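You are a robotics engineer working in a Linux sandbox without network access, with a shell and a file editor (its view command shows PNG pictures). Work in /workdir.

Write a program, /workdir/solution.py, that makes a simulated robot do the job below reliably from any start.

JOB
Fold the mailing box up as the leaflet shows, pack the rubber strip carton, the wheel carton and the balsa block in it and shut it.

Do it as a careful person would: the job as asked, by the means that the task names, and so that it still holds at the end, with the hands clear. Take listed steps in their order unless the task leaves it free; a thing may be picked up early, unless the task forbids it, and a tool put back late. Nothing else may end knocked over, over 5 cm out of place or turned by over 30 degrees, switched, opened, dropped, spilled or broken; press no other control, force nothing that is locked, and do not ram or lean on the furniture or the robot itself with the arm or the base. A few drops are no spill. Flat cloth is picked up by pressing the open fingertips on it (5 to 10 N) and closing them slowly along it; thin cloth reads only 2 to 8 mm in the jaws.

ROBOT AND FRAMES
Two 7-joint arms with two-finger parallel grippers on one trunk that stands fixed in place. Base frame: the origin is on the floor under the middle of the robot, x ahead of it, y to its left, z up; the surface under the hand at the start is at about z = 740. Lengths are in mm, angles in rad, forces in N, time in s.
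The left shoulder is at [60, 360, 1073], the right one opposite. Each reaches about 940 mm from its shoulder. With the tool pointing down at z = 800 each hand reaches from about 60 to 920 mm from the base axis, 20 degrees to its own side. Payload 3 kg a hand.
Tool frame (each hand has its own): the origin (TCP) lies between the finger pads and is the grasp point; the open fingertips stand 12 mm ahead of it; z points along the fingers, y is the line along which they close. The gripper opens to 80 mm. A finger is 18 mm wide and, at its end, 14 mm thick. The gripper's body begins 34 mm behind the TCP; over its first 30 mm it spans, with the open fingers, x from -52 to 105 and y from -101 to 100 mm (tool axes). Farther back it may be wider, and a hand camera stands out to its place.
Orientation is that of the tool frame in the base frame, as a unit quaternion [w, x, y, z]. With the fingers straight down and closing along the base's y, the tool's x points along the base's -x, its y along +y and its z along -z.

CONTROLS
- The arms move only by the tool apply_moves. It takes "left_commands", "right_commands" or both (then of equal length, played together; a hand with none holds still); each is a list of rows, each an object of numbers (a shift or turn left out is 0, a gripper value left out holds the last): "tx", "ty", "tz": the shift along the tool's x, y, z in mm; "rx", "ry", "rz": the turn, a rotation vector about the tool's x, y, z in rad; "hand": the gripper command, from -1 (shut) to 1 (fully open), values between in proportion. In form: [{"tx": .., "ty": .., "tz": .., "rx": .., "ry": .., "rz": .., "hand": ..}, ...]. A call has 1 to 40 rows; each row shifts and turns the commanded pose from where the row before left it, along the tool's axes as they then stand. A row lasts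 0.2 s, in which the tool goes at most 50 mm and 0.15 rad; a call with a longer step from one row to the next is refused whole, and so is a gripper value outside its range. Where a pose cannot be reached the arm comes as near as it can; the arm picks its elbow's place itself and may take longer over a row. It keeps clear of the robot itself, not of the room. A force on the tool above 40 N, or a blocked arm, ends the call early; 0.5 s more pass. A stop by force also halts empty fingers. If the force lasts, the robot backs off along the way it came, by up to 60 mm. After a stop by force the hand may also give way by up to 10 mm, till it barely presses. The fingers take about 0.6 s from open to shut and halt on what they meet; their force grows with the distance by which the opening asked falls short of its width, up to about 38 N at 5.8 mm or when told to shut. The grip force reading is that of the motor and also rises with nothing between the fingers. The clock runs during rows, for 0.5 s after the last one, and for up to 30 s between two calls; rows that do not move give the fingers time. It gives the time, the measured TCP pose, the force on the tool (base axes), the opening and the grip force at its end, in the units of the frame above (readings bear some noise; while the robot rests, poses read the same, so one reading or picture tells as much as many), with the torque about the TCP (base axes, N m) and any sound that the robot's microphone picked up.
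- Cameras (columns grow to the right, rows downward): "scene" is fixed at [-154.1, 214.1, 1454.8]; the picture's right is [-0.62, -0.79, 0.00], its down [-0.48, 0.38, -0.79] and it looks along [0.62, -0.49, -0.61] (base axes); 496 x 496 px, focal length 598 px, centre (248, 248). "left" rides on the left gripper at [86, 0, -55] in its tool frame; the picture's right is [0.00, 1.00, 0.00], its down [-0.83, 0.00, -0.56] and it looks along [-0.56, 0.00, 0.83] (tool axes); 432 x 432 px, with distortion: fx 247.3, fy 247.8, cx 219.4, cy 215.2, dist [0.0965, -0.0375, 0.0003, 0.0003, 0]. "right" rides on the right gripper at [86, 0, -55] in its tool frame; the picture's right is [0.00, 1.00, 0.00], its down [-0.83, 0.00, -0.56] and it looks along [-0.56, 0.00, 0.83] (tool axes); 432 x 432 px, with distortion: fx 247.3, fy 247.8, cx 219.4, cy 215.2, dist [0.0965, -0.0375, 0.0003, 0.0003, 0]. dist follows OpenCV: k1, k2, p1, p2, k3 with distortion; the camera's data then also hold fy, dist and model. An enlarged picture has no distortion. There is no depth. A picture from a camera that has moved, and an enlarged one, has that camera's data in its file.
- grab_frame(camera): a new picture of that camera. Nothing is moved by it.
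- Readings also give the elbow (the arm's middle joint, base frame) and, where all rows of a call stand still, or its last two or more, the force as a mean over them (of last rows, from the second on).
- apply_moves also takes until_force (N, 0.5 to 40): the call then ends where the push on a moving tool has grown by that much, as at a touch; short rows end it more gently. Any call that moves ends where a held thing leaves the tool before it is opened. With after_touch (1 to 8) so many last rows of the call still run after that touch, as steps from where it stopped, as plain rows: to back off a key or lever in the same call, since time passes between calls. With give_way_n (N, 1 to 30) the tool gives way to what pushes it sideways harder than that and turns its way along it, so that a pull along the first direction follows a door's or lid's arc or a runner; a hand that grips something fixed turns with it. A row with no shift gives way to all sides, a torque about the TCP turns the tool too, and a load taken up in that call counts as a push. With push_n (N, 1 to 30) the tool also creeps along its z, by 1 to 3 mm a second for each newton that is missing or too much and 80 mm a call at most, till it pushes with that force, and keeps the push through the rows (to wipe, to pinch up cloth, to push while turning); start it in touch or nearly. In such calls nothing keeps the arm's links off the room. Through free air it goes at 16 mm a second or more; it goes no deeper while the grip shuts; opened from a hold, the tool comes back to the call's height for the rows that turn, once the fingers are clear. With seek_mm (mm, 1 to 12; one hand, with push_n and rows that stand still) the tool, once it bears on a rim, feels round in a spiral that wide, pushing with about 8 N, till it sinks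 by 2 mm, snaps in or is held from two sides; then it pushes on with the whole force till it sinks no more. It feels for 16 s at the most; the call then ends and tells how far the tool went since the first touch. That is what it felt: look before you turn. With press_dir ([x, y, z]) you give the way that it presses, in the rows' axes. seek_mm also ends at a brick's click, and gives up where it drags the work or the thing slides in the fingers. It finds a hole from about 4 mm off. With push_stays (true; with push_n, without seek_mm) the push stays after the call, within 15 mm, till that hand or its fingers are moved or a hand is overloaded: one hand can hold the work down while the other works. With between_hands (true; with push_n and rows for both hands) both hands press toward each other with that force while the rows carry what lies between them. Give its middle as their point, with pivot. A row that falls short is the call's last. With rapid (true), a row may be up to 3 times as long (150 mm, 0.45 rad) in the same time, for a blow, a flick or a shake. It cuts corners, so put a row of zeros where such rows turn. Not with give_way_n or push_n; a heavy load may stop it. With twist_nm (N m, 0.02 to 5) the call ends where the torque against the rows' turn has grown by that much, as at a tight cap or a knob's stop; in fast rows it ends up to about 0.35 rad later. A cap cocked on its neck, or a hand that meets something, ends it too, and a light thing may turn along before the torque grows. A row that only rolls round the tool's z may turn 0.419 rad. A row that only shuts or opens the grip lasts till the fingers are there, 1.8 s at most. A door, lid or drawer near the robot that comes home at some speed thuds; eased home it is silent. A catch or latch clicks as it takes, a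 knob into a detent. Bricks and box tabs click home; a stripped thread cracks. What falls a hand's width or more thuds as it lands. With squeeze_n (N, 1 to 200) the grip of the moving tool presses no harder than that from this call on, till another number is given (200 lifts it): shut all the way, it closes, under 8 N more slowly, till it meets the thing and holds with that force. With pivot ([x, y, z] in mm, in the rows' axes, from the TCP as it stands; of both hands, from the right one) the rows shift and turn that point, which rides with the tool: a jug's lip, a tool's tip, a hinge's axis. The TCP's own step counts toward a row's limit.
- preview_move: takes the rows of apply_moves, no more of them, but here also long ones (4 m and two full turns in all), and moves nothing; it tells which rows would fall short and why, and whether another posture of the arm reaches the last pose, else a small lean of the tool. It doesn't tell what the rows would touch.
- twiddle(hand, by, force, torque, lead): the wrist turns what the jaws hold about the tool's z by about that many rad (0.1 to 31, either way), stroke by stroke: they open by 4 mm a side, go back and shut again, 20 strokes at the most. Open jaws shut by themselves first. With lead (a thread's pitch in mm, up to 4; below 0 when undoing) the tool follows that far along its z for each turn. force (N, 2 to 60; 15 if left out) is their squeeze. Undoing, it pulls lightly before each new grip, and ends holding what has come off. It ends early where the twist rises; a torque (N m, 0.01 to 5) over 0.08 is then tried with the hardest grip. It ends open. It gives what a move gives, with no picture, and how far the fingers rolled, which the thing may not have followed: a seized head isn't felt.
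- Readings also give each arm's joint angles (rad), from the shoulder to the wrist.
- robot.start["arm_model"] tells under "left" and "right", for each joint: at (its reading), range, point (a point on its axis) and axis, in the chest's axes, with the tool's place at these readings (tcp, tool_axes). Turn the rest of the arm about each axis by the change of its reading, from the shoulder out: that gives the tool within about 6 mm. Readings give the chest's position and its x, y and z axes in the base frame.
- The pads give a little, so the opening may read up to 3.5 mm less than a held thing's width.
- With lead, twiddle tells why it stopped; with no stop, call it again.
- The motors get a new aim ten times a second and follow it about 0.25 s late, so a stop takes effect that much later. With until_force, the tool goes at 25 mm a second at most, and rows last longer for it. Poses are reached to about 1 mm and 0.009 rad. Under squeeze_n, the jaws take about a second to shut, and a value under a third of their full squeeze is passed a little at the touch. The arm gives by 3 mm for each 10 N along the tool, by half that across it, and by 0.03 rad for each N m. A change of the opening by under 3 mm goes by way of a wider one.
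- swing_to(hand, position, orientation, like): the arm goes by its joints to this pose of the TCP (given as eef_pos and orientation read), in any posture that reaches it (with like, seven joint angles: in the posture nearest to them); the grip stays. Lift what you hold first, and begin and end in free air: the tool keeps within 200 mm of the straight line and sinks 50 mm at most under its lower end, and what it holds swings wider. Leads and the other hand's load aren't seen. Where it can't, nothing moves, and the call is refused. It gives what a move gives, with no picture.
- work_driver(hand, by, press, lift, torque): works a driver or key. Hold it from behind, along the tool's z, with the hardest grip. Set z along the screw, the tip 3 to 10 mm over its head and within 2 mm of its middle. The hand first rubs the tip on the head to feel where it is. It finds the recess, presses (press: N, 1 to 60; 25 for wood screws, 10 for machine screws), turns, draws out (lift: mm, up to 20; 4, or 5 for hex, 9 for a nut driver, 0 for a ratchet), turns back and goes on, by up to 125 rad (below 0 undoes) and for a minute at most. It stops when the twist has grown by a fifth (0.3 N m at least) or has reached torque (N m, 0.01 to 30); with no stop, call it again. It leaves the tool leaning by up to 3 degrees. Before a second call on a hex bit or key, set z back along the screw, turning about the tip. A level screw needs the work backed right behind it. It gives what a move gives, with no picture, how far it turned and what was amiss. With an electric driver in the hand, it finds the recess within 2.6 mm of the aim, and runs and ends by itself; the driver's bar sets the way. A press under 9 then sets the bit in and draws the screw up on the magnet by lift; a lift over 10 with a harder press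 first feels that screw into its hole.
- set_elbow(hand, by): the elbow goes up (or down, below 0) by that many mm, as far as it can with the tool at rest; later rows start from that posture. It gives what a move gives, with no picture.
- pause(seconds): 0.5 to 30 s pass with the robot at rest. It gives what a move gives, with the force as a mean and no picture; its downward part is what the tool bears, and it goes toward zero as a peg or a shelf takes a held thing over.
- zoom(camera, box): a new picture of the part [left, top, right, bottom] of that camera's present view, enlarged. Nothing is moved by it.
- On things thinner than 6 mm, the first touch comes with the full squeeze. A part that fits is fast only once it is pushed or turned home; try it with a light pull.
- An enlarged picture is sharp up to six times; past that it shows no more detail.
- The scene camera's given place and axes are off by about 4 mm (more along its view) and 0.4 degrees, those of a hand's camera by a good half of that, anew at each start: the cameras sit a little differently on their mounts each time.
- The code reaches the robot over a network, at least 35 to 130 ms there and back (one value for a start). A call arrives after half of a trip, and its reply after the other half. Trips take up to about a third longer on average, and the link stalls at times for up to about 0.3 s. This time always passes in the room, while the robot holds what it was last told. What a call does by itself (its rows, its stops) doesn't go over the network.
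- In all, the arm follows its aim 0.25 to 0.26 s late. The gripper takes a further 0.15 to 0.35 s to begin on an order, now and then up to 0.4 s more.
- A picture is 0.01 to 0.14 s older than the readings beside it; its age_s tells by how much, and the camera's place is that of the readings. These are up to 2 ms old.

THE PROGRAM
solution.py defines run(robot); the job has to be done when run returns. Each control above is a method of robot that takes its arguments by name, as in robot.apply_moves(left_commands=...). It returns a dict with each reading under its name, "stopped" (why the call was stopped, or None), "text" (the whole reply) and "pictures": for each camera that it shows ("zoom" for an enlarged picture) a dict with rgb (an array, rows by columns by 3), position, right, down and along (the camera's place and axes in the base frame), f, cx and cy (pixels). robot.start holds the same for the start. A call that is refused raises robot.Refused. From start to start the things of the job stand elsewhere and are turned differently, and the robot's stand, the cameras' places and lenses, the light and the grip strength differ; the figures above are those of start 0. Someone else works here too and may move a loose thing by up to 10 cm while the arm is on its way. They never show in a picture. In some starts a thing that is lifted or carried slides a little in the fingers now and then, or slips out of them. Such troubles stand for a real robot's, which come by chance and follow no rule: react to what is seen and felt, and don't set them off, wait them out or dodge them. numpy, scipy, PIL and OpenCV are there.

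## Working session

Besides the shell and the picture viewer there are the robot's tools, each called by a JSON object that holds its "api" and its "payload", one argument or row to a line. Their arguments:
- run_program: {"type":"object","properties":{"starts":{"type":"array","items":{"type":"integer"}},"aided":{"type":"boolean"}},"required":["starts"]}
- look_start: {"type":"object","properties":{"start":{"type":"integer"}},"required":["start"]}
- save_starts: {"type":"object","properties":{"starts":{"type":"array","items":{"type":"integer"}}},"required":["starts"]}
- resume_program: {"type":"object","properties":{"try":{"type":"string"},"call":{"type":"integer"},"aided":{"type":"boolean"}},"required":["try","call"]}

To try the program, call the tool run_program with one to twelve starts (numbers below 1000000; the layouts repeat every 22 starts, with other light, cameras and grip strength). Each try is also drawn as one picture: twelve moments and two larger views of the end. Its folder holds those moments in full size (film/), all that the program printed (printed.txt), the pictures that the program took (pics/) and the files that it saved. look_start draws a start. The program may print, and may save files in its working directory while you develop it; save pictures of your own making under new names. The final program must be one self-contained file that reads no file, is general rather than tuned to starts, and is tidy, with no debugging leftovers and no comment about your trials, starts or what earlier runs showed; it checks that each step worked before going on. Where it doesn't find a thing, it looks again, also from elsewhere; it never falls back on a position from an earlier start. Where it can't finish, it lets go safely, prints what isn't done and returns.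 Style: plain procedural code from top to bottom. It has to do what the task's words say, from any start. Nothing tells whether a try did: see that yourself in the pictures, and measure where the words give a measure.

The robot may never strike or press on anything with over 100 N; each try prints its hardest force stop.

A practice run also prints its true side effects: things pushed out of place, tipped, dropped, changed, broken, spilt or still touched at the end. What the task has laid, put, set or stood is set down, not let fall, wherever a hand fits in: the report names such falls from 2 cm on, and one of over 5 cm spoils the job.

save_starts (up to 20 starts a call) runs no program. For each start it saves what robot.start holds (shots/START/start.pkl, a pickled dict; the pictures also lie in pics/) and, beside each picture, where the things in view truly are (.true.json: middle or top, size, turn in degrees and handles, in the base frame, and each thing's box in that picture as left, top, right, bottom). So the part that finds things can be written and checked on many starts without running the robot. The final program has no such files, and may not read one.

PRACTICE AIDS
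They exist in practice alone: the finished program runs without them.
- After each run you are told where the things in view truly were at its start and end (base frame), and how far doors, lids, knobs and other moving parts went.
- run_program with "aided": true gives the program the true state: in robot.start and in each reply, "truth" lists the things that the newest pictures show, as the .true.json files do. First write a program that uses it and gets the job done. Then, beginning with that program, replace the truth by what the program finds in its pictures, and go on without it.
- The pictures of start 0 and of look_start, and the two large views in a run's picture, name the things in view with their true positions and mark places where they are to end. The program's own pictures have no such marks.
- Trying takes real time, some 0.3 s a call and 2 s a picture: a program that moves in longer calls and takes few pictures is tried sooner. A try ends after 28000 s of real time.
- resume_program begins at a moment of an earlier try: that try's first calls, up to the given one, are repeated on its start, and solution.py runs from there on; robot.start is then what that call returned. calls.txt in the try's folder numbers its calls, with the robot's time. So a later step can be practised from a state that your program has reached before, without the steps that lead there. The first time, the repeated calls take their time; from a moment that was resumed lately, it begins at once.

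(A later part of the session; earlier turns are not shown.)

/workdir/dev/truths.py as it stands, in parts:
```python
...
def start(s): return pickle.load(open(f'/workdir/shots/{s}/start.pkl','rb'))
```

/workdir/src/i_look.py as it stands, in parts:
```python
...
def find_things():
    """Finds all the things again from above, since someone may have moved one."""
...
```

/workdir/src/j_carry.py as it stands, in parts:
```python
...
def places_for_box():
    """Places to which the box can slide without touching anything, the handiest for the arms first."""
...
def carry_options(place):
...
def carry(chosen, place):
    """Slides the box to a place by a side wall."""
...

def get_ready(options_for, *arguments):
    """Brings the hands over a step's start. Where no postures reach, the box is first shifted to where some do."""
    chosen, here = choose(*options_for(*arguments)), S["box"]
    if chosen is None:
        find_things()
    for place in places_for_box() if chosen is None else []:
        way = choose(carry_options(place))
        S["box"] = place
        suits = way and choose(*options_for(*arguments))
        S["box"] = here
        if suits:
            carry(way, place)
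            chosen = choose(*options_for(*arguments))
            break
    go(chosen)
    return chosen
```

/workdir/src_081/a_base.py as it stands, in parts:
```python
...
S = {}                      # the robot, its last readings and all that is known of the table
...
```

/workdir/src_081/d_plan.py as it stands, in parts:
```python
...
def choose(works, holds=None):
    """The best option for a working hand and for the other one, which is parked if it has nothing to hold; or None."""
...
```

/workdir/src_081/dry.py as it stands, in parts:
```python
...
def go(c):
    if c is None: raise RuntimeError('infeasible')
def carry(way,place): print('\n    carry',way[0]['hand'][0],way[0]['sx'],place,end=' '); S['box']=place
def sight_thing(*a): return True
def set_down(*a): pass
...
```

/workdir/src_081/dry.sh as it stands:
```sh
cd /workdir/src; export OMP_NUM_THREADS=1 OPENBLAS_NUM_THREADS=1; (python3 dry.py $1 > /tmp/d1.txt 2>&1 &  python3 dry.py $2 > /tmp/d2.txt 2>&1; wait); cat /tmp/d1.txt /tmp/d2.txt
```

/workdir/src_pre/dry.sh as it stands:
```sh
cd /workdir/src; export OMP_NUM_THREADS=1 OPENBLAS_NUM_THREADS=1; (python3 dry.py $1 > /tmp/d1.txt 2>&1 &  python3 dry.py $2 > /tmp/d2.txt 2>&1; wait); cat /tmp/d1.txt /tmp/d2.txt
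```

```bash
cd /workdir/src; python3 - <<'E'
s=open('j_carry.py').read()
i=s.index('def get_ready')
s=s[:i]+'''def shift_box_for(options_for, *arguments):
    """Slides the box to a place at which the arms can do a step, if there is one."""
    find_things()
    here = S["box"]
    for place in places_for_box():
        way = choose(carry_options(place))
        S["box"] = place
        suits = way and choose(*options_for(*arguments))
        S["box"] = here
        if suits:
            carry(way, place)
            return


def get_ready(options_for, *arguments):
    """Brings the hands over a step's start. Where no postures reach, the box is first shifted to where some do."""
    chosen = choose(*options_for(*arguments))
    if chosen is None:
        shift_box_for(options_for, *arguments)
        chosen = choose(*options_for(*arguments))
    go(chosen)
    return chosen
'''
open('j_carry.py','w').write(s)
s=open('dry.py').read(); open('dry.py','w').write(s.replace("def sight_thing","def find_things(): pass\ndef sight_thing"))
E
awk 'length>120{print FILENAME": "FNR}' [a-n]_*.py; sh dry.sh "44" "55" | tail -14; ./mkd
```

```text
    carry l -1 [ 450. -240.   30.] lfe r0 l90@148 | rfe r180 l90@148 | lbe l-90 r-90@-60 | rbe l90 r-90@-60 | fw r180@-25 l90@50 | ru | wh | ba | 
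    carry l -1 [ 420. -270.  -10.] lw r-90@181 l90@255 | 
    carry l -1 [ 420. -285.   10.] rw r-90@181 l90@245 | cf l0@58 r180@185 | sl l90@125 r-90@25 | 16 s

== 55 [481. 175.  -1.] ls r-90@-62 l90@52 | 
    carry r -1 [420. 165.  20.] rs l90@62 r-90@-52 | 
    carry l 1 [405. 210.  20.] lfe r-90 l90@60 | rfe r-90 l90@60 | 
    carry l 1 [450. 180.   0.] lbe r-90 l90@245 | 
    carry l 1 [420. 165.  20.] rbe l90 r-90@-60 | fw r180@-25 l90@50 | ru | wh | 
    shift [ 542. -167.   14.] [ 542. -122.   14.] r150@2 lean 20 ba | 
    carry l 1 [420. -75. -10.] lw r-90@181 l90@245 | 
    carry l -1 [ 435. -105.   10.] rw r-90@181 l90@245 | 
    carry l -1 [420. -90. -10.] cf l180@-58 r0@185 | 
    carry l -1 [420.   0. -20.] sl l90@-125 r-90@-25 | 25 s
```

{"api": "run_program", "payload": {
  "starts": [105,102,106,112,113,114,115,116,117,118,119,120],
  "aided": true
}}

```text
start 105: the program ran to its end; ended at 929 s after 513 calls; force stops 1, the hardest at 40 N; side effects: none; picture: runs/084_start105/film.png
truly, at the start (base frame, mm): mailing box middle [615.0, 152.0, 741.0], turned 84.0 degrees; rubber strip carton middle [898.0, 109.0, 754.0], turned 123.0 degrees; mailing box inside top [613.0, 152.0, 743.0], turned 84.0 degrees; wheel carton middle [690.0, -63.0, 753.0], turned -153.0 degrees; balsa block middle [818.0, -98.0, 752.0], turned -44.0 degrees; mailing box right back ear middle [528.0, 281.0, 741.0], turned to 0.0 degrees (shut 90.0, open 0.0); mailing box right side middle [628.0, 271.0, 741.0], turned to 0.0 degrees (shut 90.0, open 0.0); mailing box right lid wing middle [427.0, 283.0, 741.0], turned to 0.0 degrees (shut 90.0, open 0.0); mailing box back wall middle [514.0, 163.0, 741.0], turned to -0.0 degrees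 (shut 90.0, open 0.0); mailing box right front ear middle [732.0, 259.0, 741.0], turned to -0.0 degrees (shut 90.0, open 0.0); mailing box left back ear middle [501.0, 45.0, 741.0], turned to 0.0 degrees (shut 90.0, open 0.0); mailing box left side middle [602.0, 34.0, 741.0], turned to 0.0 degrees (shut 90.0, open 0.0); mailing box lid middle [418.0, 174.0, 741.0], turned to 0.0 degrees (shut 90.0, open 0.0); box leaflet middle [864.0, 345.0, 873.0], turned -45.0 degrees; mailing box front wall middle [716.0, 141.0, 741.0], turned to -0.0 degrees (shut 90.0, open 0.0); mailing box wall top middle [742.0, 138.0, 741.0], turned to -0.0 degrees (shut 90.0, open 0.0)
truly, at the end (base frame, mm): mailing box inside top [609.0, -13.0, 743.0], turned 29.0 degrees; wing strut middle [415.0, 627.0, 775.0], turned -45.0 degrees; tail fin middle [444.0, 605.0, 770.0], turned -45.0 degrees; wing strut middle [390.0, 653.0, 775.0], turned -45.0 degrees; thumb nut middle [391.0, 564.0, 751.0], turned 135.0 degrees; propeller unit middle [326.0, 538.0, 771.0], turned -45.0 degrees; wing pylon middle [351.0, 603.0, 756.0], turned -45.0 degrees; fuselage middle [278.0, 703.0, 797.0], turned -45.0 degrees
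truly, parts that move: mailing box right back ear turns from 90 (shut) to 0 (open) degrees: 0 at the start, -17.4 to 159.8 on the way, 89.4 at the end; mailing box right side turns from 90 (shut) to 0 (open) degrees: 0 at the start, 0 to 142.2 on the way, 90 at the end; mailing box right lid wing turns from 90 (shut) to 0 (open) degrees: 0 at the start, 0 to 166.6 on the way, 98.5 at the end; mailing box back wall turns from 90 (shut) to 0 (open) degrees: -0 at the start, -0.1 to 87.8 on the way, 87.4 at the end; mailing box right front ear turns from 90 (shut) to 0 (open) degrees: -0 at the start, -17.5 to 149.3 on the way, 89.6 at the end; mailing box left back ear turns from 90 (shut) to 0 (open) degrees: 0 at the start, -13.3 to 160.1 on the way, 89.4 at the end; mailing box left side turns from 90 (shut) to 0 (open) degrees: 0 at the start, 0 to 140.8 on the way, 89.7 at the end; mailing box lid turns from 90 (shut) to 0 (open) degrees: 0 at the start, -0.2 to 95.2 on the way, 95.2 at the end
[37] fold up the left side: the right hand did not get through: stopped in row 3 (left hand): the force on the tool passed its limit at
[513] The box is packed and shut.
t 928.8 LS90 RS90 LF90 RF90 LB89 RB89 FW89 WT81 IW98 BW87 LID95 LW96 RW98 FL84

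start 102: the program ran to its end; ended at 899 s after 493 calls; force stops 0; side effects: none; picture: runs/084_start102/film.png
truly, at the start (base frame, mm): mailing box middle [584.0, 175.0, 741.0], turned 35.0 degrees; rubber strip carton middle [860.0, 87.0, 754.0], turned 169.0 degrees; mailing box inside top [583.0, 176.0, 743.0], turned 35.0 degrees; wheel carton middle [805.0, -58.0, 753.0], turned -33.0 degrees; balsa block middle [741.0, -143.0, 752.0], turned -84.0 degrees; mailing box back wall middle [525.0, 258.0, 741.0], turned to -0.0 degrees (shut 90.0, open 0.0); mailing box left back ear middle [429.0, 188.0, 741.0], turned to 0.0 degrees (shut 90.0, open 0.0); mailing box lid middle [470.0, 336.0, 741.0], turned to 0.0 degrees (shut 90.0, open 0.0); mailing box left lid wing middle [379.0, 276.0, 741.0], turned to 0.0 degrees (shut 90.0, open 0.0); mailing box left side middle [487.0, 106.0, 741.0], turned to 0.0 degrees (shut 90.0, open 0.0); mailing box right back ear middle [623.0, 326.0, 741.0], turned to 0.0 degrees (shut 90.0, open 0.0); mailing box right lid wing middle [557.0, 402.0, 741.0], turned to 0.0 degrees (shut 90.0, open 0.0); mailing box lid flap middle [416.0, 412.0, 741.0], turned to 0.0 degrees (shut 90.0, open 0.0); mailing box right side middle [681.0, 243.0, 741.0], turned to 0.0 degrees (shut 90.0, open 0.0); mailing box front wall middle [643.0, 91.0, 741.0], turned to -0.0 degrees (shut 90.0, open 0.0); mailing box left front ear middle [547.0, 21.0, 741.0], turned to -0.0 degrees (shut 90.0, open 0.0)
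truly, at the end (base frame, mm): mailing box middle [577.0, 73.0, 741.0], turned 39.0 degrees; mailing box inside top [576.0, 74.0, 743.0], turned 39.0 degrees; tail fin middle [444.0, 676.0, 770.0], turned -45.0 degrees; wing strut middle [415.0, 698.0, 775.0], turned -45.0 degrees; propeller unit middle [326.0, 609.0, 771.0], turned -45.0 degrees; wing strut middle [390.0, 723.0, 775.0], turned -45.0 degrees; thumb nut middle [391.0, 634.0, 751.0], turned 135.0 degrees; wing pylon middle [351.0, 674.0, 756.0], turned -45.0 degrees; fuselage middle [278.0, 773.0, 797.0], turned -45.0 degrees
truly, parts that move: mailing box back wall turns from 90 (shut) to 0 (open) degrees: -0 at the start, -0.5 to 87.4 on the way, 87.3 at the end; mailing box left back ear turns from 90 (shut) to 0 (open) degrees: 0 at the start, -12.9 to 160.6 on the way, 89.4 at the end; mailing box lid turns from 90 (shut) to 0 (open) degrees: 0 at the start, -0.2 to 94.6 on the way, 94.6 at the end; mailing box left lid wing turns from 90 (shut) to 0 (open) degrees: 0 at the start, 0 to 165.3 on the way, 97.7 at the end; mailing box left side turns from 90 (shut) to 0 (open) degrees: 0 at the start, 0 to 140.6 on the way, 89.5 at the end; mailing box right back ear turns from 90 (shut) to 0 (open) degrees: 0 at the start, -11.2 to 160.6 on the way, 89.4 at the end; mailing box right lid wing turns from 90 (shut) to 0 (open) degrees: 0 at the start, 0 to 166.7 on the way, 98.6 at the end; mailing box lid flap turns from 90 (shut) to 0 (open) degrees: 0 at the start, 0 to 101.9 on the way, 85 at the end
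[155] fold in the left back ear: no safe way for the arms
[160] fold in the left back ear: no safe way for the arms
[485] The box is packed and shut.
t 899.0 LS90 RS90 LF90 RF90 LB89 RB89 FW89 WT80 IW99 BW87 LID95 LW98 RW99 FL85

start 106: the program ran to its end; ended at 880 s after 463 calls; force stops 0; side effects: none; picture: runs/084_start106/film.png
truly, at the start (base frame, mm): mailing box middle [481.0, -321.0, 741.0], turned -12.0 degrees; rubber strip carton middle [644.0, -500.0, 754.0], turned 96.0 degrees; mailing box inside top [481.0, -320.0, 743.0], turned -12.0 degrees; wheel carton middle [350.0, -563.0, 753.0], turned -170.0 degrees; balsa block middle [570.0, -578.0, 752.0], turned 75.0 degrees; mailing box inner wall middle [448.0, -471.0, 741.0], turned to 0.0 degrees (shut 90.0, open 0.0); mailing box wall top middle [454.0, -446.0, 741.0], turned to -0.0 degrees (shut 90.0, open 0.0); mailing box lid flap middle [543.0, -38.0, 741.0], turned to 0.0 degrees (shut 90.0, open 0.0); mailing box left lid wing middle [418.0, -101.0, 741.0], turned to 0.0 degrees (shut 90.0, open 0.0); mailing box lid middle [524.0, -128.0, 741.0], turned to 0.0 degrees (shut 90.0, open 0.0); mailing box front wall middle [459.0, -421.0, 741.0], turned to -0.0 degrees (shut 90.0, open 0.0); mailing box left front ear middle [342.0, -398.0, 741.0], turned to -0.0 degrees (shut 90.0, open 0.0); mailing box back wall middle [503.0, -222.0, 741.0], turned to -0.0 degrees (shut 90.0, open 0.0); mailing box left back ear middle [387.0, -197.0, 741.0], turned to 0.0 degrees (shut 90.0, open 0.0); mailing box right front ear middle [575.0, -449.0, 741.0], turned to -0.0 degrees (shut 90.0, open 0.0); mailing box right lid wing middle [631.0, -148.0, 741.0],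 turned to 0.0 degrees (shut 90.0, open 0.0)
truly, at the end (base frame, mm): mailing box inside top [473.0, -260.0, 743.0], turned 3.0 degrees; polishing cloth middle [443.0, -761.0, 754.0], its own corners [[331.0, -688.0, 755.0], [358.0, -775.0, 741.0], [557.0, -782.0, 741.0], [502.0, -673.0, 741.0]], 38% lying open; mailing box wall top middle [477.0, -338.0, 787.0], turned to 80.6 degrees (shut 90.0, open 0.0); mailing box front wall middle [477.0, -341.0, 764.0], turned to 89.4 degrees (shut 90.0, open 0.0); mailing box inner wall middle [477.0, -334.0, 766.0], turned to 98.4 degrees (shut 90.0, open 0.0); mailing box lid flap middle [476.0, -329.0, 763.0], turned to 85.1 degrees (shut 90.0, open 0.0)
truly, parts that move: mailing box inner wall turns from 90 (shut) to 0 (open) degrees: 0 at the start, -1.5 to 108.5 on the way, 98.4 at the end; mailing box wall top turns from 90 (shut) to 0 (open) degrees: -0 at the start, -0 to 98 on the way, 80.6 at the end; mailing box lid flap turns from 90 (shut) to 0 (open) degrees: 0 at the start, 0 to 105.3 on the way, 85.1 at the end; mailing box left lid wing turns from 90 (shut) to 0 (open) degrees: 0 at the start, 0 to 164.6 on the way, 97.4 at the end; mailing box lid turns from 90 (shut) to 0 (open) degrees: 0 at the start, -0.3 to 94.6 on the way, 94.6 at the end; mailing box front wall turns from 90 (shut) to 0 (open) degrees: -0 at the start, -0.1 to 90.6 on the way, 89.4 at the end; mailing box left front ear turns from 90 (shut) to 0 (open) degrees: -0 at the start, -19.6 to 152 on the way, 89.6 at the end; mailing box back wall turns from 90 (shut) to 0 (open) degrees: -0 at the start, -0.1 to 88.1 on the way, 87.3 at the end
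[242] pack the rubber strip carton: the right hand did not get through: stopped in row 9 (right hand): the held thing left the tool; the
[463] The box is packed and shut.
t 879.8 LS90 RS90 LF90 RF90 LB89 RB90 FW89 WT81 IW98 BW87 LID95 LW97 RW97 FL85

start 112: the program ran to its end; ended at 825 s after 454 calls; force stops 0; side effects: none; picture: runs/084_start112/film.png
truly, at the start (base frame, mm): mailing box middle [524.0, 206.0, 741.0], turned 15.0 degrees; rubber strip carton middle [699.0, -30.0, 754.0], turned 109.0 degrees; mailing box inside top [523.0, 208.0, 743.0], turned 15.0 degrees; wheel carton middle [518.0, -177.0, 753.0], turned -87.0 degrees; balsa block middle [470.0, -57.0, 752.0], turned -93.0 degrees; mailing box right back ear middle [613.0, 334.0, 741.0], turned to 0.0 degrees (shut 90.0, open 0.0); mailing box right lid wing middle [579.0, 429.0, 741.0], turned to 0.0 degrees (shut 90.0, open 0.0); mailing box back wall middle [498.0, 305.0, 741.0], turned to -0.0 degrees (shut 90.0, open 0.0); polishing cloth middle [493.0, -311.0, 754.0], its own corners [[381.0, -238.0, 755.0], [408.0, -325.0, 741.0], [607.0, -332.0, 741.0], [552.0, -223.0, 741.0]], 38% lying open; mailing box lid middle [474.0, 398.0, 741.0], turned to 0.0 degrees (shut 90.0, open 0.0); mailing box right side middle [639.0, 236.0, 741.0], turned to 0.0 degrees (shut 90.0, open 0.0); mailing box lid flap middle [451.0, 487.0, 741.0], turned to 0.0 degrees (shut 90.0, open 0.0); mailing box left lid wing middle [367.0, 374.0, 741.0], turned to 0.0 degrees (shut 90.0, open 0.0); mailing box left back ear middle [383.0, 275.0, 741.0], turned to 0.0 degrees (shut 90.0, open 0.0); mailing box inner wall middle [562.0, 58.0, 741.0], turned to 0.0 degrees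 (shut 90.0, open 0.0); mailing box right front ear middle [665.0, 135.0, 741.0], turned to -0.0 degrees (shut 90.0, open 0.0)
truly, at the end (base frame, mm): mailing box inside top [477.0, 3.0, 743.0], turned -1.0 degrees; dust cover middle [487.0, -512.0, 760.0], its own corners [[569.0, -440.0, 743.0], [596.0, -522.0, 741.0], [381.0, -551.0, 743.0], [507.0, -434.0, 741.0]], 25% lying open; propeller unit middle [661.0, 650.0, 771.0], turned -90.0 degrees
truly, parts that move: mailing box right back ear turns from 90 (shut) to 0 (open) degrees: 0 at the start, -14.9 to 160.2 on the way, 89.4 at the end; mailing box right lid wing turns from 90 (shut) to 0 (open) degrees: 0 at the start, 0 to 163.6 on the way, 96.8 at the end; mailing box back wall turns from 90 (shut) to 0 (open) degrees: -0 at the start, -0.6 to 87.4 on the way, 87.4 at the end; mailing box lid turns from 90 (shut) to 0 (open) degrees: 0 at the start, -0.2 to 95.2 on the way, 95.2 at the end; mailing box right side turns from 90 (shut) to 0 (open) degrees: 0 at the start, 0 to 141.6 on the way, 89.9 at the end; mailing box lid flap turns from 90 (shut) to 0 (open) degrees: 0 at the start, 0 to 102.5 on the way, 84.5 at the end; mailing box left lid wing turns from 90 (shut) to 0 (open) degrees: 0 at the start, 0 to 165.3 on the way, 97.6 at the end; mailing box left back ear turns from 90 (shut) to 0 (open) degrees: 0 at the start, -11.9 to 161 on the way, 89.4 at the end
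[454] The box is packed and shut.
t 825.2 LS90 RS90 LF90 RF90 LB89 RB89 FW89 WT80 IW98 BW87 LID95 LW98 RW97 FL84

start 113: the program ran to its end; ended at 829 s after 454 calls; force stops 0; side effects: none; picture: runs/084_start113/film.png
truly, at the start (base frame, mm): mailing box middle [547.0, 98.0, 741.0], turned 34.0 degrees; rubber strip carton middle [710.0, -109.0, 754.0], turned 88.0 degrees; mailing box inside top [546.0, 100.0, 743.0], turned 34.0 degrees; wheel carton middle [553.0, -148.0, 753.0], turned -106.0 degrees; balsa block middle [417.0, -87.0, 752.0], turned -142.0 degrees; mailing box back wall middle [489.0, 182.0, 741.0], turned to -0.0 degrees (shut 90.0, open 0.0); mailing box lid middle [435.0, 262.0, 741.0], turned to -0.0 degrees (shut 90.0, open 0.0); mailing box right back ear middle [588.0, 249.0, 741.0], turned to 0.0 degrees (shut 90.0, open 0.0); mailing box left back ear middle [392.0, 115.0, 741.0], turned to 0.0 degrees (shut 90.0, open 0.0); mailing box right lid wing middle [523.0, 326.0, 741.0], turned to 0.0 degrees (shut 90.0, open 0.0); mailing box left lid wing middle [343.0, 203.0, 741.0], turned to 0.0 degrees (shut 90.0, open 0.0); mailing box right side middle [645.0, 166.0, 741.0], turned to 0.0 degrees (shut 90.0, open 0.0); mailing box left side middle [449.0, 31.0, 741.0], turned to 0.0 degrees (shut 90.0, open 0.0); mailing box lid flap middle [383.0, 338.0, 741.0], turned to 0.0 degrees (shut 90.0, open 0.0); mailing box front wall middle [604.0, 14.0, 741.0], turned to -0.0 degrees (shut 90.0, open 0.0); polishing cloth middle [493.0, -311.0, 754.0], its own corners [[382.0, -238.0, 755.0], [408.0, -325.0, 741.0], [608.0, -332.0, 741.0], [552.0, -223.0, 741.0]], 38% lying open
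truly, at the end (base frame, mm): mailing box inside top [491.0, -12.0, 743.0], turned -1.0 degrees; dust cover middle [487.0, -512.0, 760.0], its own corners [[569.0, -440.0, 743.0], [596.0, -522.0, 741.0], [381.0, -551.0, 743.0], [507.0, -434.0, 741.0]], 25% lying open; propeller unit middle [661.0, 650.0, 771.0], turned -90.0 degrees
truly, parts that move: mailing box back wall turns from 90 (shut) to 0 (open) degrees: -0 at the start, -0.5 to 87.4 on the way, 87.3 at the end; mailing box lid turns from 90 (shut) to 0 (open) degrees: -0 at the start, -0.2 to 94.6 on the way, 94.6 at the end; mailing box right back ear turns from 90 (shut) to 0 (open) degrees: 0 at the start, -13.2 to 160.2 on the way, 89.4 at the end; mailing box left back ear turns from 90 (shut) to 0 (open) degrees: 0 at the start, -17.7 to 158.4 on the way, 89.4 at the end; mailing box right lid wing turns from 90 (shut) to 0 (open) degrees: 0 at the start, 0 to 165.4 on the way, 98 at the end; mailing box left lid wing turns from 90 (shut) to 0 (open) degrees: 0 at the start, -0.1 to 165.8 on the way, 98.2 at the end; mailing box right side turns from 90 (shut) to 0 (open) degrees: 0 at the start, 0 to 140.7 on the way, 89.8 at the end; mailing box left side turns from 90 (shut) to 0 (open) degrees: 0 at the start, 0 to 142.3 on the way, 89.5 at the end
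[454] The box is packed and shut.
t 828.8 LS90 RS90 LF90 RF90 LB89 RB89 FW89 WT81 IW98 BW87 LID95 LW98 RW98 FL85

start 114: the program ran to its end; ended at 1096 s after 571 calls; force stops 3, the hardest at 40 N; side effects: none; picture: runs/084_start114/film.png
truly, at the start (base frame, mm): mailing box middle [387.0, -299.0, 741.0], turned 9.0 degrees; rubber strip carton middle [518.0, -603.0, 754.0], turned 160.0 degrees; mailing box inside top [386.0, -297.0, 743.0], turned 9.0 degrees; wheel carton middle [345.0, -527.0, 753.0], turned -77.0 degrees; balsa block middle [335.0, -656.0, 752.0], turned 127.0 degrees; mailing box right lid wing middle [464.0, -83.0, 741.0], turned to 0.0 degrees (shut 90.0, open 0.0); mailing box right back ear middle [489.0, -181.0, 741.0], turned to 0.0 degrees (shut 90.0, open 0.0); mailing box lid middle [356.0, -103.0, 741.0], turned to 0.0 degrees (shut 90.0, open 0.0); box leaflet middle [767.0, -236.0, 873.0], turned -99.0 degrees; mailing box right side middle [504.0, -281.0, 741.0], turned to 0.0 degrees (shut 90.0, open 0.0); mailing box back wall middle [371.0, -198.0, 741.0], turned to -0.0 degrees (shut 90.0, open 0.0); mailing box lid flap middle [342.0, -12.0, 741.0], turned to 0.0 degrees (shut 90.0, open 0.0); propeller unit middle [561.0, 150.0, 771.0], turned -90.0 degrees; thumb nut middle [625.0, 122.0, 751.0], turned 90.0 degrees; mailing box inner wall middle [410.0, -450.0, 741.0], turned to 0.0 degrees (shut 90.0, open 0.0); tail fin middle [692.0, 114.0, 770.0], turned -90.0 degrees
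truly, at the end (base frame, mm): mailing box inside top [404.0, -329.0, 743.0], turned 1.0 degrees; mailing box wall top middle [405.0, -407.0, 787.0], turned to 81.4 degrees (shut 90.0, open 0.0); mailing box front wall middle [405.0, -410.0, 764.0], turned to 89.4 degrees (shut 90.0, open 0.0); mailing box inner wall middle [405.0, -403.0, 765.0], turned to 97.6 degrees (shut 90.0, open 0.0); mailing box lid flap middle [405.0, -398.0, 762.0], turned to 84.5 degrees (shut 90.0, open 0.0); polishing cloth middle [393.0, -811.0, 754.0], its own corners [[282.0, -738.0, 755.0], [308.0, -825.0, 741.0], [508.0, -832.0, 741.0], [452.0, -723.0, 741.0]], 38% lying open; mailing box lid middle [404.0, -324.0, 783.0], turned to 95.2 degrees (shut 90.0, open 0.0)
truly, parts that move: mailing box right lid wing turns from 90 (shut) to 0 (open) degrees: 0 at the start, 0 to 167.2 on the way, 98.7 at the end; mailing box right back ear turns from 90 (shut) to 0 (open) degrees: 0 at the start, -14.3 to 159.4 on the way, 89.4 at the end; mailing box lid turns from 90 (shut) to 0 (open) degrees: 0 at the start, -0.2 to 95.2 on the way, 95.2 at the end; mailing box right side turns from 90 (shut) to 0 (open) degrees: 0 at the start, 0 to 141.3 on the way, 89.6 at the end; mailing box back wall turns from 90 (shut) to 0 (open) degrees: -0 at the start, -0.1 to 87.6 on the way, 87.4 at the end; mailing box lid flap turns from 90 (shut) to 0 (open) degrees: 0 at the start, 0 to 101.8 on the way, 84.5 at the end; mailing box inner wall turns from 90 (shut) to 0 (open) degrees: 0 at the start, 0 to 110.8 on the way, 97.6 at the end; mailing box wall top turns from 90 (shut) to 0 (open) degrees: -0 at the start, -0 to 97.3 on the way, 81.4 at the end
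[95] fold up the left side: the left hand did not get through: stopped in row 2 (right hand): the force on the tool passed its limit at
[117] fold up the left side: the left hand did not get through: stopped in row 2 (right hand): the force on the tool passed its limit at
[276] roll in the front wall: the box is not where it was
[373] crease the left wing: no posture of the arms reaches there
[374] crease the left wing: no posture of the arms reaches there
[479] crease the flap: the left hand did not get through: stopped in row 2 (left hand): the force on the tool passed its limit at 40 N (
[571] The box is packed and shut.
t 1095.9 LS90 RS90 LF90 RF90 LB89 RB89 FW89 WT81 IW98 BW87 LID95 LW97 RW99 FL84

start 115: the program ran to its end; ended at 880 s after 480 calls; force stops 0; side effects: none; picture: runs/084_start115/film.png
truly, at the start (base frame, mm): mailing box middle [510.0, 197.0, 741.0], turned -17.0 degrees; rubber strip carton middle [663.0, -158.0, 754.0], turned 25.0 degrees; mailing box inside top [510.0, 198.0, 743.0], turned -17.0 degrees; wheel carton middle [496.0, -127.0, 753.0], turned -176.0 degrees; balsa block middle [625.0, -51.0, 752.0], turned 170.0 degrees; mailing box back wall middle [539.0, 294.0, 741.0], turned to -0.0 degrees (shut 90.0, open 0.0); mailing box lid middle [567.0, 386.0, 741.0], turned to 0.0 degrees (shut 90.0, open 0.0); mailing box left lid wing middle [463.0, 421.0, 741.0], turned to 0.0 degrees (shut 90.0, open 0.0); mailing box left back ear middle [425.0, 328.0, 741.0], turned to 0.0 degrees (shut 90.0, open 0.0); polishing cloth middle [493.0, -311.0, 754.0], its own corners [[382.0, -238.0, 755.0], [408.0, -325.0, 741.0], [608.0, -332.0, 741.0], [552.0, -223.0, 741.0]], 38% lying open; mailing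 box right lid wing middle [672.0, 358.0, 741.0], turned to 0.0 degrees (shut 90.0, open 0.0); mailing box right back ear middle [653.0, 259.0, 741.0], turned to 0.0 degrees (shut 90.0, open 0.0); mailing box lid flap middle [593.0, 475.0, 741.0], turned to 0.0 degrees (shut 90.0, open 0.0); mailing box left side middle [395.0, 231.0, 741.0], turned to 0.0 degrees (shut 90.0, open 0.0); mailing box right front ear middle [593.0, 62.0, 741.0], turned to -0.0 degrees (shut 90.0, open 0.0); mailing box right side middle [624.0, 162.0, 741.0], turned to 0.0 degrees (shut 90.0, open 0.0)
truly, at the end (base frame, mm): mailing box middle [465.0, 6.0, 741.0], turned -12.0 degrees; mailing box inside top [465.0, 8.0, 743.0], turned -12.0 degrees; dust cover middle [487.0, -512.0, 760.0], its own corners [[569.0, -440.0, 743.0], [596.0, -522.0, 741.0], [381.0, -551.0, 743.0], [507.0, -434.0, 741.0]], 25% lying open; propeller unit middle [661.0, 650.0, 771.0], turned -90.0 degrees
truly, parts that move: mailing box back wall turns from 90 (shut) to 0 (open) degrees: -0 at the start, -0.2 to 87.4 on the way, 87.3 at the end; mailing box lid turns from 90 (shut) to 0 (open) degrees: 0 at the start, -0.2 to 94.6 on the way, 94.6 at the end; mailing box left lid wing turns from 90 (shut) to 0 (open) degrees: 0 at the start, 0 to 169.4 on the way, 96 at the end; mailing box left back ear turns from 90 (shut) to 0 (open) degrees: 0 at the start, -12.6 to 158.4 on the way, 89.4 at the end; mailing box right lid wing turns from 90 (shut) to 0 (open) degrees: 0 at the start, 0 to 167.2 on the way, 98.8 at the end; mailing box right back ear turns from 90 (shut) to 0 (open) degrees: 0 at the start, -11.2 to 159.5 on the way, 89.5 at the end; mailing box lid flap turns from 90 (shut)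 to 0 (open) degrees: 0 at the start, 0 to 105.2 on the way, 85 at the end; mailing box left side turns from 90 (shut) to 0 (open) degrees: 0 at the start, 0 to 140.5 on the way, 89.7 at the end
[221] pack the rubber strip carton: the rubber strip carton is not between the fingers
[480] The box is packed and shut.
t 880.2 LS90 RS90 LF90 RF90 LB89 RB90 FW89 WT82 IW97 BW87 LID95 LW96 RW99 FL85

start 116: the program ran to its end; ended at 927 s after 490 calls; force stops 1, the hardest at 40 N; side effects: none; picture: runs/084_start116/film.png
truly, at the start (base frame, mm): mailing box middle [459.0, -314.0, 741.0], turned 6.0 degrees; rubber strip carton middle [416.0, -618.0, 754.0], turned -166.0 degrees; mailing box inside top [459.0, -312.0, 743.0], turned 6.0 degrees; wheel carton middle [324.0, -628.0, 753.0], turned -174.0 degrees; balsa block middle [573.0, -593.0, 752.0], turned 42.0 degrees; mailing box inner wall middle [476.0, -466.0, 741.0], turned to 0.0 degrees (shut 90.0, open 0.0); mailing box left front ear middle [352.0, -430.0, 741.0], turned to -0.0 degrees (shut 90.0, open 0.0); mailing box wall top middle [473.0, -441.0, 741.0], turned to 0.0 degrees (shut 90.0, open 0.0); mailing box front wall middle [470.0, -415.0, 741.0], turned to -0.0 degrees (shut 90.0, open 0.0); mailing box lid flap middle [429.0, -25.0, 741.0], turned to 0.0 degrees (shut 90.0, open 0.0); propeller unit middle [561.0, 100.0, 771.0], turned -90.0 degrees; mailing box right lid wing middle [547.0, -102.0, 741.0], turned to 0.0 degrees (shut 90.0, open 0.0); mailing box lid middle [438.0, -117.0, 741.0], turned to 0.0 degrees (shut 90.0, open 0.0); thumb nut middle [625.0, 72.0, 751.0], turned 90.0 degrees; mailing box left side middle [341.0, -326.0, 741.0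], turned to 0.0 degrees (shut 90.0, open 0.0); mailing box right front ear middle [589.0, -405.0, 741.0], turned to -0.0 degrees (shut 90.0, open 0.0)
truly, at the end (base frame, mm): mailing box inside top [403.0, -326.0, 743.0], turned 1.0 degrees; mailing box wall top middle [405.0, -403.0, 787.0], turned to 80.7 degrees (shut 90.0, open 0.0); mailing box front wall middle [405.0, -407.0, 764.0], turned to 89.4 degrees (shut 90.0, open 0.0); mailing box inner wall middle [405.0, -400.0, 766.0], turned to 98.3 degrees (shut 90.0, open 0.0); mailing box lid flap middle [405.0, -395.0, 762.0], turned to 84.5 degrees (shut 90.0, open 0.0); mailing box lid middle [403.0, -320.0, 783.0], turned to 95.1 degrees (shut 90.0, open 0.0)
truly, parts that move: mailing box inner wall turns from 90 (shut) to 0 (open) degrees: 0 at the start, -1.4 to 109.9 on the way, 98.3 at the end; mailing box left front ear turns from 90 (shut) to 0 (open) degrees: -0 at the start, -12.7 to 149.1 on the way, 89.6 at the end; mailing box wall top turns from 90 (shut) to 0 (open) degrees: 0 at the start, 0 to 98.2 on the way, 80.7 at the end; mailing box front wall turns from 90 (shut) to 0 (open) degrees: -0 at the start, -0.1 to 90.5 on the way, 89.4 at the end; mailing box lid flap turns from 90 (shut) to 0 (open) degrees: 0 at the start, 0 to 108.2 on the way, 84.5 at the end; mailing box right lid wing turns from 90 (shut) to 0 (open) degrees: 0 at the start, 0 to 165.6 on the way, 97.9 at the end; mailing box lid turns from 90 (shut) to 0 (open) degrees: 0 at the start, -0.2 to 95.1 on the way, 95.1 at the end; mailing box left side turns from 90 (shut) to 0 (open) degrees: 0 at the start, 0 to 140.5 on the way, 89.6 at the end
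[35] fold up the left side: the left hand did not get through: stopped in row 3 (right hand): the force on the tool passed its limit at
[288] pack the wheel carton: the fingers met something beside the wheel carton
[490] The box is packed and shut.
t 927.3 LS90 RS89 LF90 RF90 LB89 RB90 FW89 WT81 IW98 BW87 LID95 LW97 RW98 FL84

start 117: the program ran to its end; ended at 948 s after 502 calls; force stops 0; side effects: none; picture: runs/084_start117/film.png
truly, at the start (base frame, mm): mailing box middle [571.0, 80.0, 741.0], turned 27.0 degrees; rubber strip carton middle [788.0, 122.0, 754.0], turned -59.0 degrees; mailing box inside top [570.0, 81.0, 743.0], turned 27.0 degrees; wheel carton middle [846.0, -42.0, 753.0], turned 134.0 degrees; balsa block middle [753.0, -106.0, 752.0], turned 84.0 degrees; mailing box lid middle [480.0, 256.0, 741.0], turned to 0.0 degrees (shut 90.0, open 0.0); mailing box lid flap middle [438.0, 338.0, 741.0], turned to 0.0 degrees (shut 90.0, open 0.0); mailing box back wall middle [525.0, 170.0, 741.0], turned to -0.0 degrees (shut 90.0, open 0.0); mailing box left lid wing middle [382.0, 209.0, 741.0], turned to 0.0 degrees (shut 90.0, open 0.0); mailing box right lid wing middle [576.0, 309.0, 741.0], turned to 0.0 degrees (shut 90.0, open 0.0); mailing box left back ear middle [419.0, 115.0, 741.0], turned to 0.0 degrees (shut 90.0, open 0.0); mailing box right back ear middle [630.0, 224.0, 741.0], turned to 0.0 degrees (shut 90.0, open 0.0); mailing box inner wall middle [641.0, -56.0, 741.0], turned to 0.0 degrees (shut 90.0, open 0.0); mailing box left side middle [465.0, 25.0, 741.0], turned to 0.0 degrees (shut 90.0, open 0.0); mailing box right side middle [677.0, 135.0, 741.0], turned to 0.0 degrees (shut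 90.0, open 0.0); mailing box wall top middle [630.0, -33.0, 741.0], turned to -0.0 degrees (shut 90.0, open 0.0)
truly, at the end (base frame, mm): mailing box inside top [529.0, 65.0, 743.0], turned 29.0 degrees; wing strut middle [415.0, 627.0, 775.0], turned -45.0 degrees; tail fin middle [444.0, 605.0, 770.0], turned -45.0 degrees; wing strut middle [390.0, 653.0, 775.0], turned -45.0 degrees; thumb nut middle [391.0, 564.0, 751.0], turned 135.0 degrees; propeller unit middle [326.0, 538.0, 771.0], turned -45.0 degrees; wing pylon middle [351.0, 603.0, 756.0], turned -45.0 degrees; fuselage middle [278.0, 703.0, 797.0], turned -45.0 degrees
truly, parts that move: mailing box lid turns from 90 (shut) to 0 (open) degrees: 0 at the start, -0.1 to 94.6 on the way, 94.6 at the end; mailing box lid flap turns from 90 (shut) to 0 (open) degrees: 0 at the start, 0 to 101.8 on the way, 85 at the end; mailing box back wall turns from 90 (shut) to 0 (open) degrees: -0 at the start, -0.1 to 87.4 on the way, 87.3 at the end; mailing box left lid wing turns from 90 (shut) to 0 (open) degrees: 0 at the start, 0 to 166.1 on the way, 98.4 at the end; mailing box right lid wing turns from 90 (shut) to 0 (open) degrees: 0 at the start, 0 to 162.4 on the way, 95.9 at the end; mailing box left back ear turns from 90 (shut) to 0 (open) degrees: 0 at the start, -12.5 to 161.1 on the way, 89.4 at the end; mailing box right back ear turns from 90 (shut) to 0 (open) degrees: 0 at the start, -12.5 to 158.2 on the way, 89.5 at the end; mailing box inner wall turns from 90 (shut) to 0 (open) degrees: 0 at the start, -1.4 to 102.8 on the way, 98.3 at the end
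[198] roll in the front wall: the box is not where it was
[250] pack the rubber strip carton: the fingers met something beside the rubber strip carton
[502] The box is packed and shut.
t 947.8 LS90 RS90 LF90 RF90 LB89 RB90 FW89 WT81 IW98 BW87 LID95 LW98 RW96 FL85

start 118: the program ran to its end; ended at 856 s after 461 calls; force stops 1, the hardest at 40 N; side effects: none; picture: runs/084_start118/film.png
truly, at the start (base frame, mm): mailing box middle [570.0, 191.0, 741.0], turned 15.0 degrees; rubber strip carton middle [450.0, -222.0, 754.0], turned 86.0 degrees; mailing box inside top [570.0, 193.0, 743.0], turned 15.0 degrees; wheel carton middle [641.0, -182.0, 753.0], turned -121.0 degrees; balsa block middle [498.0, -122.0, 752.0], turned -174.0 degrees; mailing box back wall middle [545.0, 290.0, 741.0], turned to -0.0 degrees (shut 90.0, open 0.0); mailing box left back ear middle [430.0, 259.0, 741.0], turned to 0.0 degrees (shut 90.0, open 0.0); mailing box lid middle [520.0, 383.0, 741.0], turned to 0.0 degrees (shut 90.0, open 0.0); polishing cloth middle [543.0, -361.0, 754.0], its own corners [[432.0, -288.0, 755.0], [458.0, -374.0, 741.0], [658.0, -382.0, 741.0], [602.0, -273.0, 741.0]], 38% lying open; mailing box left side middle [455.0, 161.0, 741.0], turned to 0.0 degrees (shut 90.0, open 0.0); mailing box left lid wing middle [414.0, 359.0, 741.0], turned to 0.0 degrees (shut 90.0, open 0.0); mailing box right back ear middle [660.0, 319.0, 741.0], turned to 0.0 degrees (shut 90.0, open 0.0); mailing box right side middle [686.0, 221.0, 741.0], turned to 0.0 degrees (shut 90.0, open 0.0); mailing box right lid wing middle [625.0, 414.0, 741.0], turned to 0.0 degrees (shut 90.0, open 0.0); mailing box front wall middle [596.0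, 93.0, 741.0], turned to -0.0 degrees (shut 90.0, open 0.0); mailing box lid flap middle [497.0, 472.0, 741.0], turned to 0.0 degrees (shut 90.0, open 0.0)
truly, at the end (base frame, mm): mailing box inside top [503.0, -58.0, 743.0], turned 0.0 degrees; dust cover middle [537.0, -562.0, 760.0], its own corners [[619.0, -490.0, 743.0], [646.0, -572.0, 741.0], [431.0, -601.0, 743.0], [557.0, -484.0, 741.0]], 25% lying open; propeller unit middle [711.0, 600.0, 771.0], turned -90.0 degrees
truly, parts that move: mailing box back wall turns from 90 (shut) to 0 (open) degrees: -0 at the start, -0.2 to 87.3 on the way, 87.3 at the end; mailing box left back ear turns from 90 (shut) to 0 (open) degrees: 0 at the start, -17.3 to 160 on the way, 89.4 at the end; mailing box lid turns from 90 (shut) to 0 (open) degrees: 0 at the start, -0.2 to 94.6 on the way, 94.6 at the end; mailing box left side turns from 90 (shut) to 0 (open) degrees: 0 at the start, 0 to 142.2 on the way, 89.6 at the end; mailing box left lid wing turns from 90 (shut) to 0 (open) degrees: 0 at the start, 0 to 164.8 on the way, 97.3 at the end; mailing box right back ear turns from 90 (shut) to 0 (open) degrees: 0 at the start, -13.7 to 159 on the way, 89.4 at the end; mailing box right side turns from 90 (shut) to 0 (open) degrees: 0 at the start, 0 to 141 on the way, 90.3 at the end; mailing box right lid wing turns from 90 (shut) to 0 (open) degrees: 0 at the start, 0 to 163.3 on the way, 96.7 at the end
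[210] roll in the front wall: the right hand did not get through: stopped in row 3 (right hand): the force on the tool passed its limit 
[461] The box is packed and shut.
t 855.7 LS90 RS90 LF90 RF90 LB89 RB89 FW89 WT81 IW98 BW87 LID95 LW97 RW97 FL85

start 119: the program ran to its end; ended at 866 s after 467 calls; force stops 0; side effects: none; picture: runs/084_start119/film.png
truly, at the start (base frame, mm): mailing box middle [555.0, 170.0, 741.0], turned -6.0 degrees; rubber strip carton middle [435.0, -99.0, 754.0], turned -69.0 degrees; mailing box inside top [555.0, 172.0, 743.0], turned -6.0 degrees; wheel carton middle [573.0, -171.0, 753.0], turned 135.0 degrees; balsa block middle [555.0, -82.0, 752.0], turned 163.0 degrees; mailing box back wall middle [565.0, 271.0, 741.0], turned to -0.0 degrees (shut 90.0, open 0.0); mailing box left back ear middle [446.0, 282.0, 741.0], turned to 0.0 degrees (shut 90.0, open 0.0); mailing box lid middle [574.0, 367.0, 741.0], turned to 0.0 degrees (shut 90.0, open 0.0); mailing box left lid wing middle [466.0, 381.0, 741.0], turned to 0.0 degrees (shut 90.0, open 0.0); mailing box left side middle [436.0, 182.0, 741.0], turned to 0.0 degrees (shut 90.0, open 0.0); mailing box right front ear middle [663.0, 54.0, 741.0], turned to -0.0 degrees (shut 90.0, open 0.0); mailing box inner wall middle [539.0, 18.0, 741.0], turned to 0.0 degrees (shut 90.0, open 0.0); mailing box lid flap middle [584.0, 459.0, 741.0], turned to 0.0 degrees (shut 90.0, open 0.0); mailing box right back ear middle [683.0, 259.0, 741.0], turned to 0.0 degrees (shut 90.0, open 0.0); mailing box right lid wing middle [683.0, 359.0, 741.0], turned to 0.0 degrees (shut 90.0, open 0.0); mailing box wall top middle [542.0, 43.0, 741.0],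 turned to -0.0 degrees (shut 90.0, open 0.0)
truly, at the end (base frame, mm): mailing box inside top [421.0, -22.0, 743.0], turned -11.0 degrees; dust cover middle [437.0, -562.0, 760.0], its own corners [[519.0, -490.0, 743.0], [546.0, -572.0, 741.0], [331.0, -601.0, 743.0], [457.0, -484.0, 741.0]], 25% lying open; propeller unit middle [611.0, 600.0, 771.0], turned -90.0 degrees; fuselage middle [693.0, 750.0, 797.0], turned -90.0 degrees; wing pylon middle [675.0, 628.0, 756.0], turned -90.0 degrees; thumb nut middle [675.0, 572.0, 751.0], turned 90.0 degrees; polishing cloth middle [443.0, -361.0, 754.0], its own corners [[331.0, -288.0, 755.0], [358.0, -375.0, 741.0], [557.0, -382.0, 741.0], [502.0, -273.0, 741.0]], 38% lying open
truly, parts that move: mailing box back wall turns from 90 (shut) to 0 (open) degrees: -0 at the start, -0.2 to 87.4 on the way, 87.4 at the end; mailing box left back ear turns from 90 (shut) to 0 (open) degrees: 0 at the start, -16.7 to 159.1 on the way, 89.4 at the end; mailing box lid turns from 90 (shut) to 0 (open) degrees: 0 at the start, -0.2 to 95.2 on the way, 95.2 at the end; mailing box left lid wing turns from 90 (shut) to 0 (open) degrees: 0 at the start, 0 to 165 on the way, 97.4 at the end; mailing box left side turns from 90 (shut) to 0 (open) degrees: 0 at the start, 0 to 142 on the way, 89.6 at the end; mailing box right front ear turns from 90 (shut) to 0 (open) degrees: -0 at the start, -12.8 to 148.8 on the way, 89.6 at the end; mailing box inner wall turns from 90 (shut) to 0 (open) degrees: 0 at the start, -1.6 to 109.4 on the way, 97.5 at the end; mailing box lid flap turns from 90 (shut) to 0 (open) degrees: 0 at the start, 0 to 105.6 on the way, 84.5 at the end
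[250] pack the wheel carton: the left hand did not get through: stopped in row 8 (left hand): the held thing left the tool; the commande
[467] The box is packed and shut.
t 865.8 LS90 RS90 LF90 RF90 LB89 RB89 FW89 WT82 IW98 BW87 LID95 LW97 RW96 FL84

start 120: the program ran to its end; ended at 873 s after 468 calls; force stops 0; side effects: none; picture: runs/084_start120/film.png
truly, at the start (base frame, mm): mailing box middle [545.0, -247.0, 741.0], turned 6.0 degrees; rubber strip carton middle [636.0, -514.0, 754.0], turned -114.0 degrees; mailing box inside top [545.0, -245.0, 743.0], turned 6.0 degrees; wheel carton middle [530.0, -509.0, 753.0], turned 99.0 degrees; balsa block middle [429.0, -513.0, 752.0], turned -158.0 degrees; mailing box left front ear middle [437.0, -362.0, 741.0], turned to -0.0 degrees (shut 90.0, open 0.0); polishing cloth middle [443.0, -761.0, 754.0], its own corners [[332.0, -688.0, 755.0], [358.0, -775.0, 741.0], [558.0, -782.0, 741.0], [502.0, -673.0, 741.0]], 38% lying open; mailing box inner wall middle [560.0, -399.0, 741.0], turned to 0.0 degrees (shut 90.0, open 0.0); mailing box wall top middle [558.0, -374.0, 741.0], turned to -0.0 degrees (shut 90.0, open 0.0); mailing box right lid wing middle [634.0, -36.0, 741.0], turned to 0.0 degrees (shut 90.0, open 0.0); mailing box front wall middle [555.0, -348.0, 741.0], turned to -0.0 degrees (shut 90.0, open 0.0); mailing box lid middle [525.0, -49.0, 741.0], turned to 0.0 degrees (shut 90.0, open 0.0); mailing box lid flap middle [516.0, 42.0, 741.0], turned to 0.0 degrees (shut 90.0, open 0.0); mailing box right back ear middle [653.0, -134.0, 741.0], turned to 0.0 degrees (shut 90.0, open 0.0); propeller unit middle [611.0, 200.0, 771.0], turned -90.0 degrees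; mailing box back wall middle [535.0, -145.0, 741.0], turned to -0.0 degrees (shut 90.0, open 0.0)
truly, at the end (base frame, mm): mailing box inside top [438.0, -263.0, 743.0], turned 3.0 degrees; polishing cloth middle [443.0, -761.0, 754.0], its own corners [[332.0, -688.0, 755.0], [358.0, -775.0, 741.0], [558.0, -782.0, 741.0], [502.0, -673.0, 741.0]], 38% lying open; mailing box wall top middle [442.0, -340.0, 787.0], turned to 81.0 degrees (shut 90.0, open 0.0); mailing box front wall middle [443.0, -344.0, 764.0], turned to 89.4 degrees (shut 90.0, open 0.0); mailing box inner wall middle [442.0, -337.0, 765.0], turned to 98.0 degrees (shut 90.0, open 0.0); mailing box lid flap middle [442.0, -332.0, 763.0], turned to 85.0 degrees (shut 90.0, open 0.0)
truly, parts that move: mailing box left front ear turns from 90 (shut) to 0 (open) degrees: -0 at the start, -18.9 to 150.3 on the way, 89.6 at the end; mailing box inner wall turns from 90 (shut) to 0 (open) degrees: 0 at the start, -1.4 to 109 on the way, 98 at the end; mailing box wall top turns from 90 (shut) to 0 (open) degrees: -0 at the start, -0 to 97.4 on the way, 81 at the end; mailing box right lid wing turns from 90 (shut) to 0 (open) degrees: 0 at the start, 0 to 166.8 on the way, 98.5 at the end; mailing box front wall turns from 90 (shut) to 0 (open) degrees: -0 at the start, -0 to 90.6 on the way, 89.4 at the end; mailing box lid turns from 90 (shut) to 0 (open) degrees: 0 at the start, -0.4 to 94.6 on the way, 94.6 at the end; mailing box lid flap turns from 90 (shut) to 0 (open) degrees: 0 at the start, 0 to 103.3 on the way, 85 at the end; mailing box right back ear turns from 90 (shut) to 0 (open) degrees: 0 at the start, -12.8 to 160.5 on the way, 89.6 at the end
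[121] fold in the left front ear: no safe way for the arms
[127] fold in the left front ear: no safe way for the arms
[460] The box is packed and shut.
t 873.2 LS90 RS90 LF90 RF90 LB89 RB90 FW89 WT81 IW98 BW87 LID95 LW98 RW98 FL85
```

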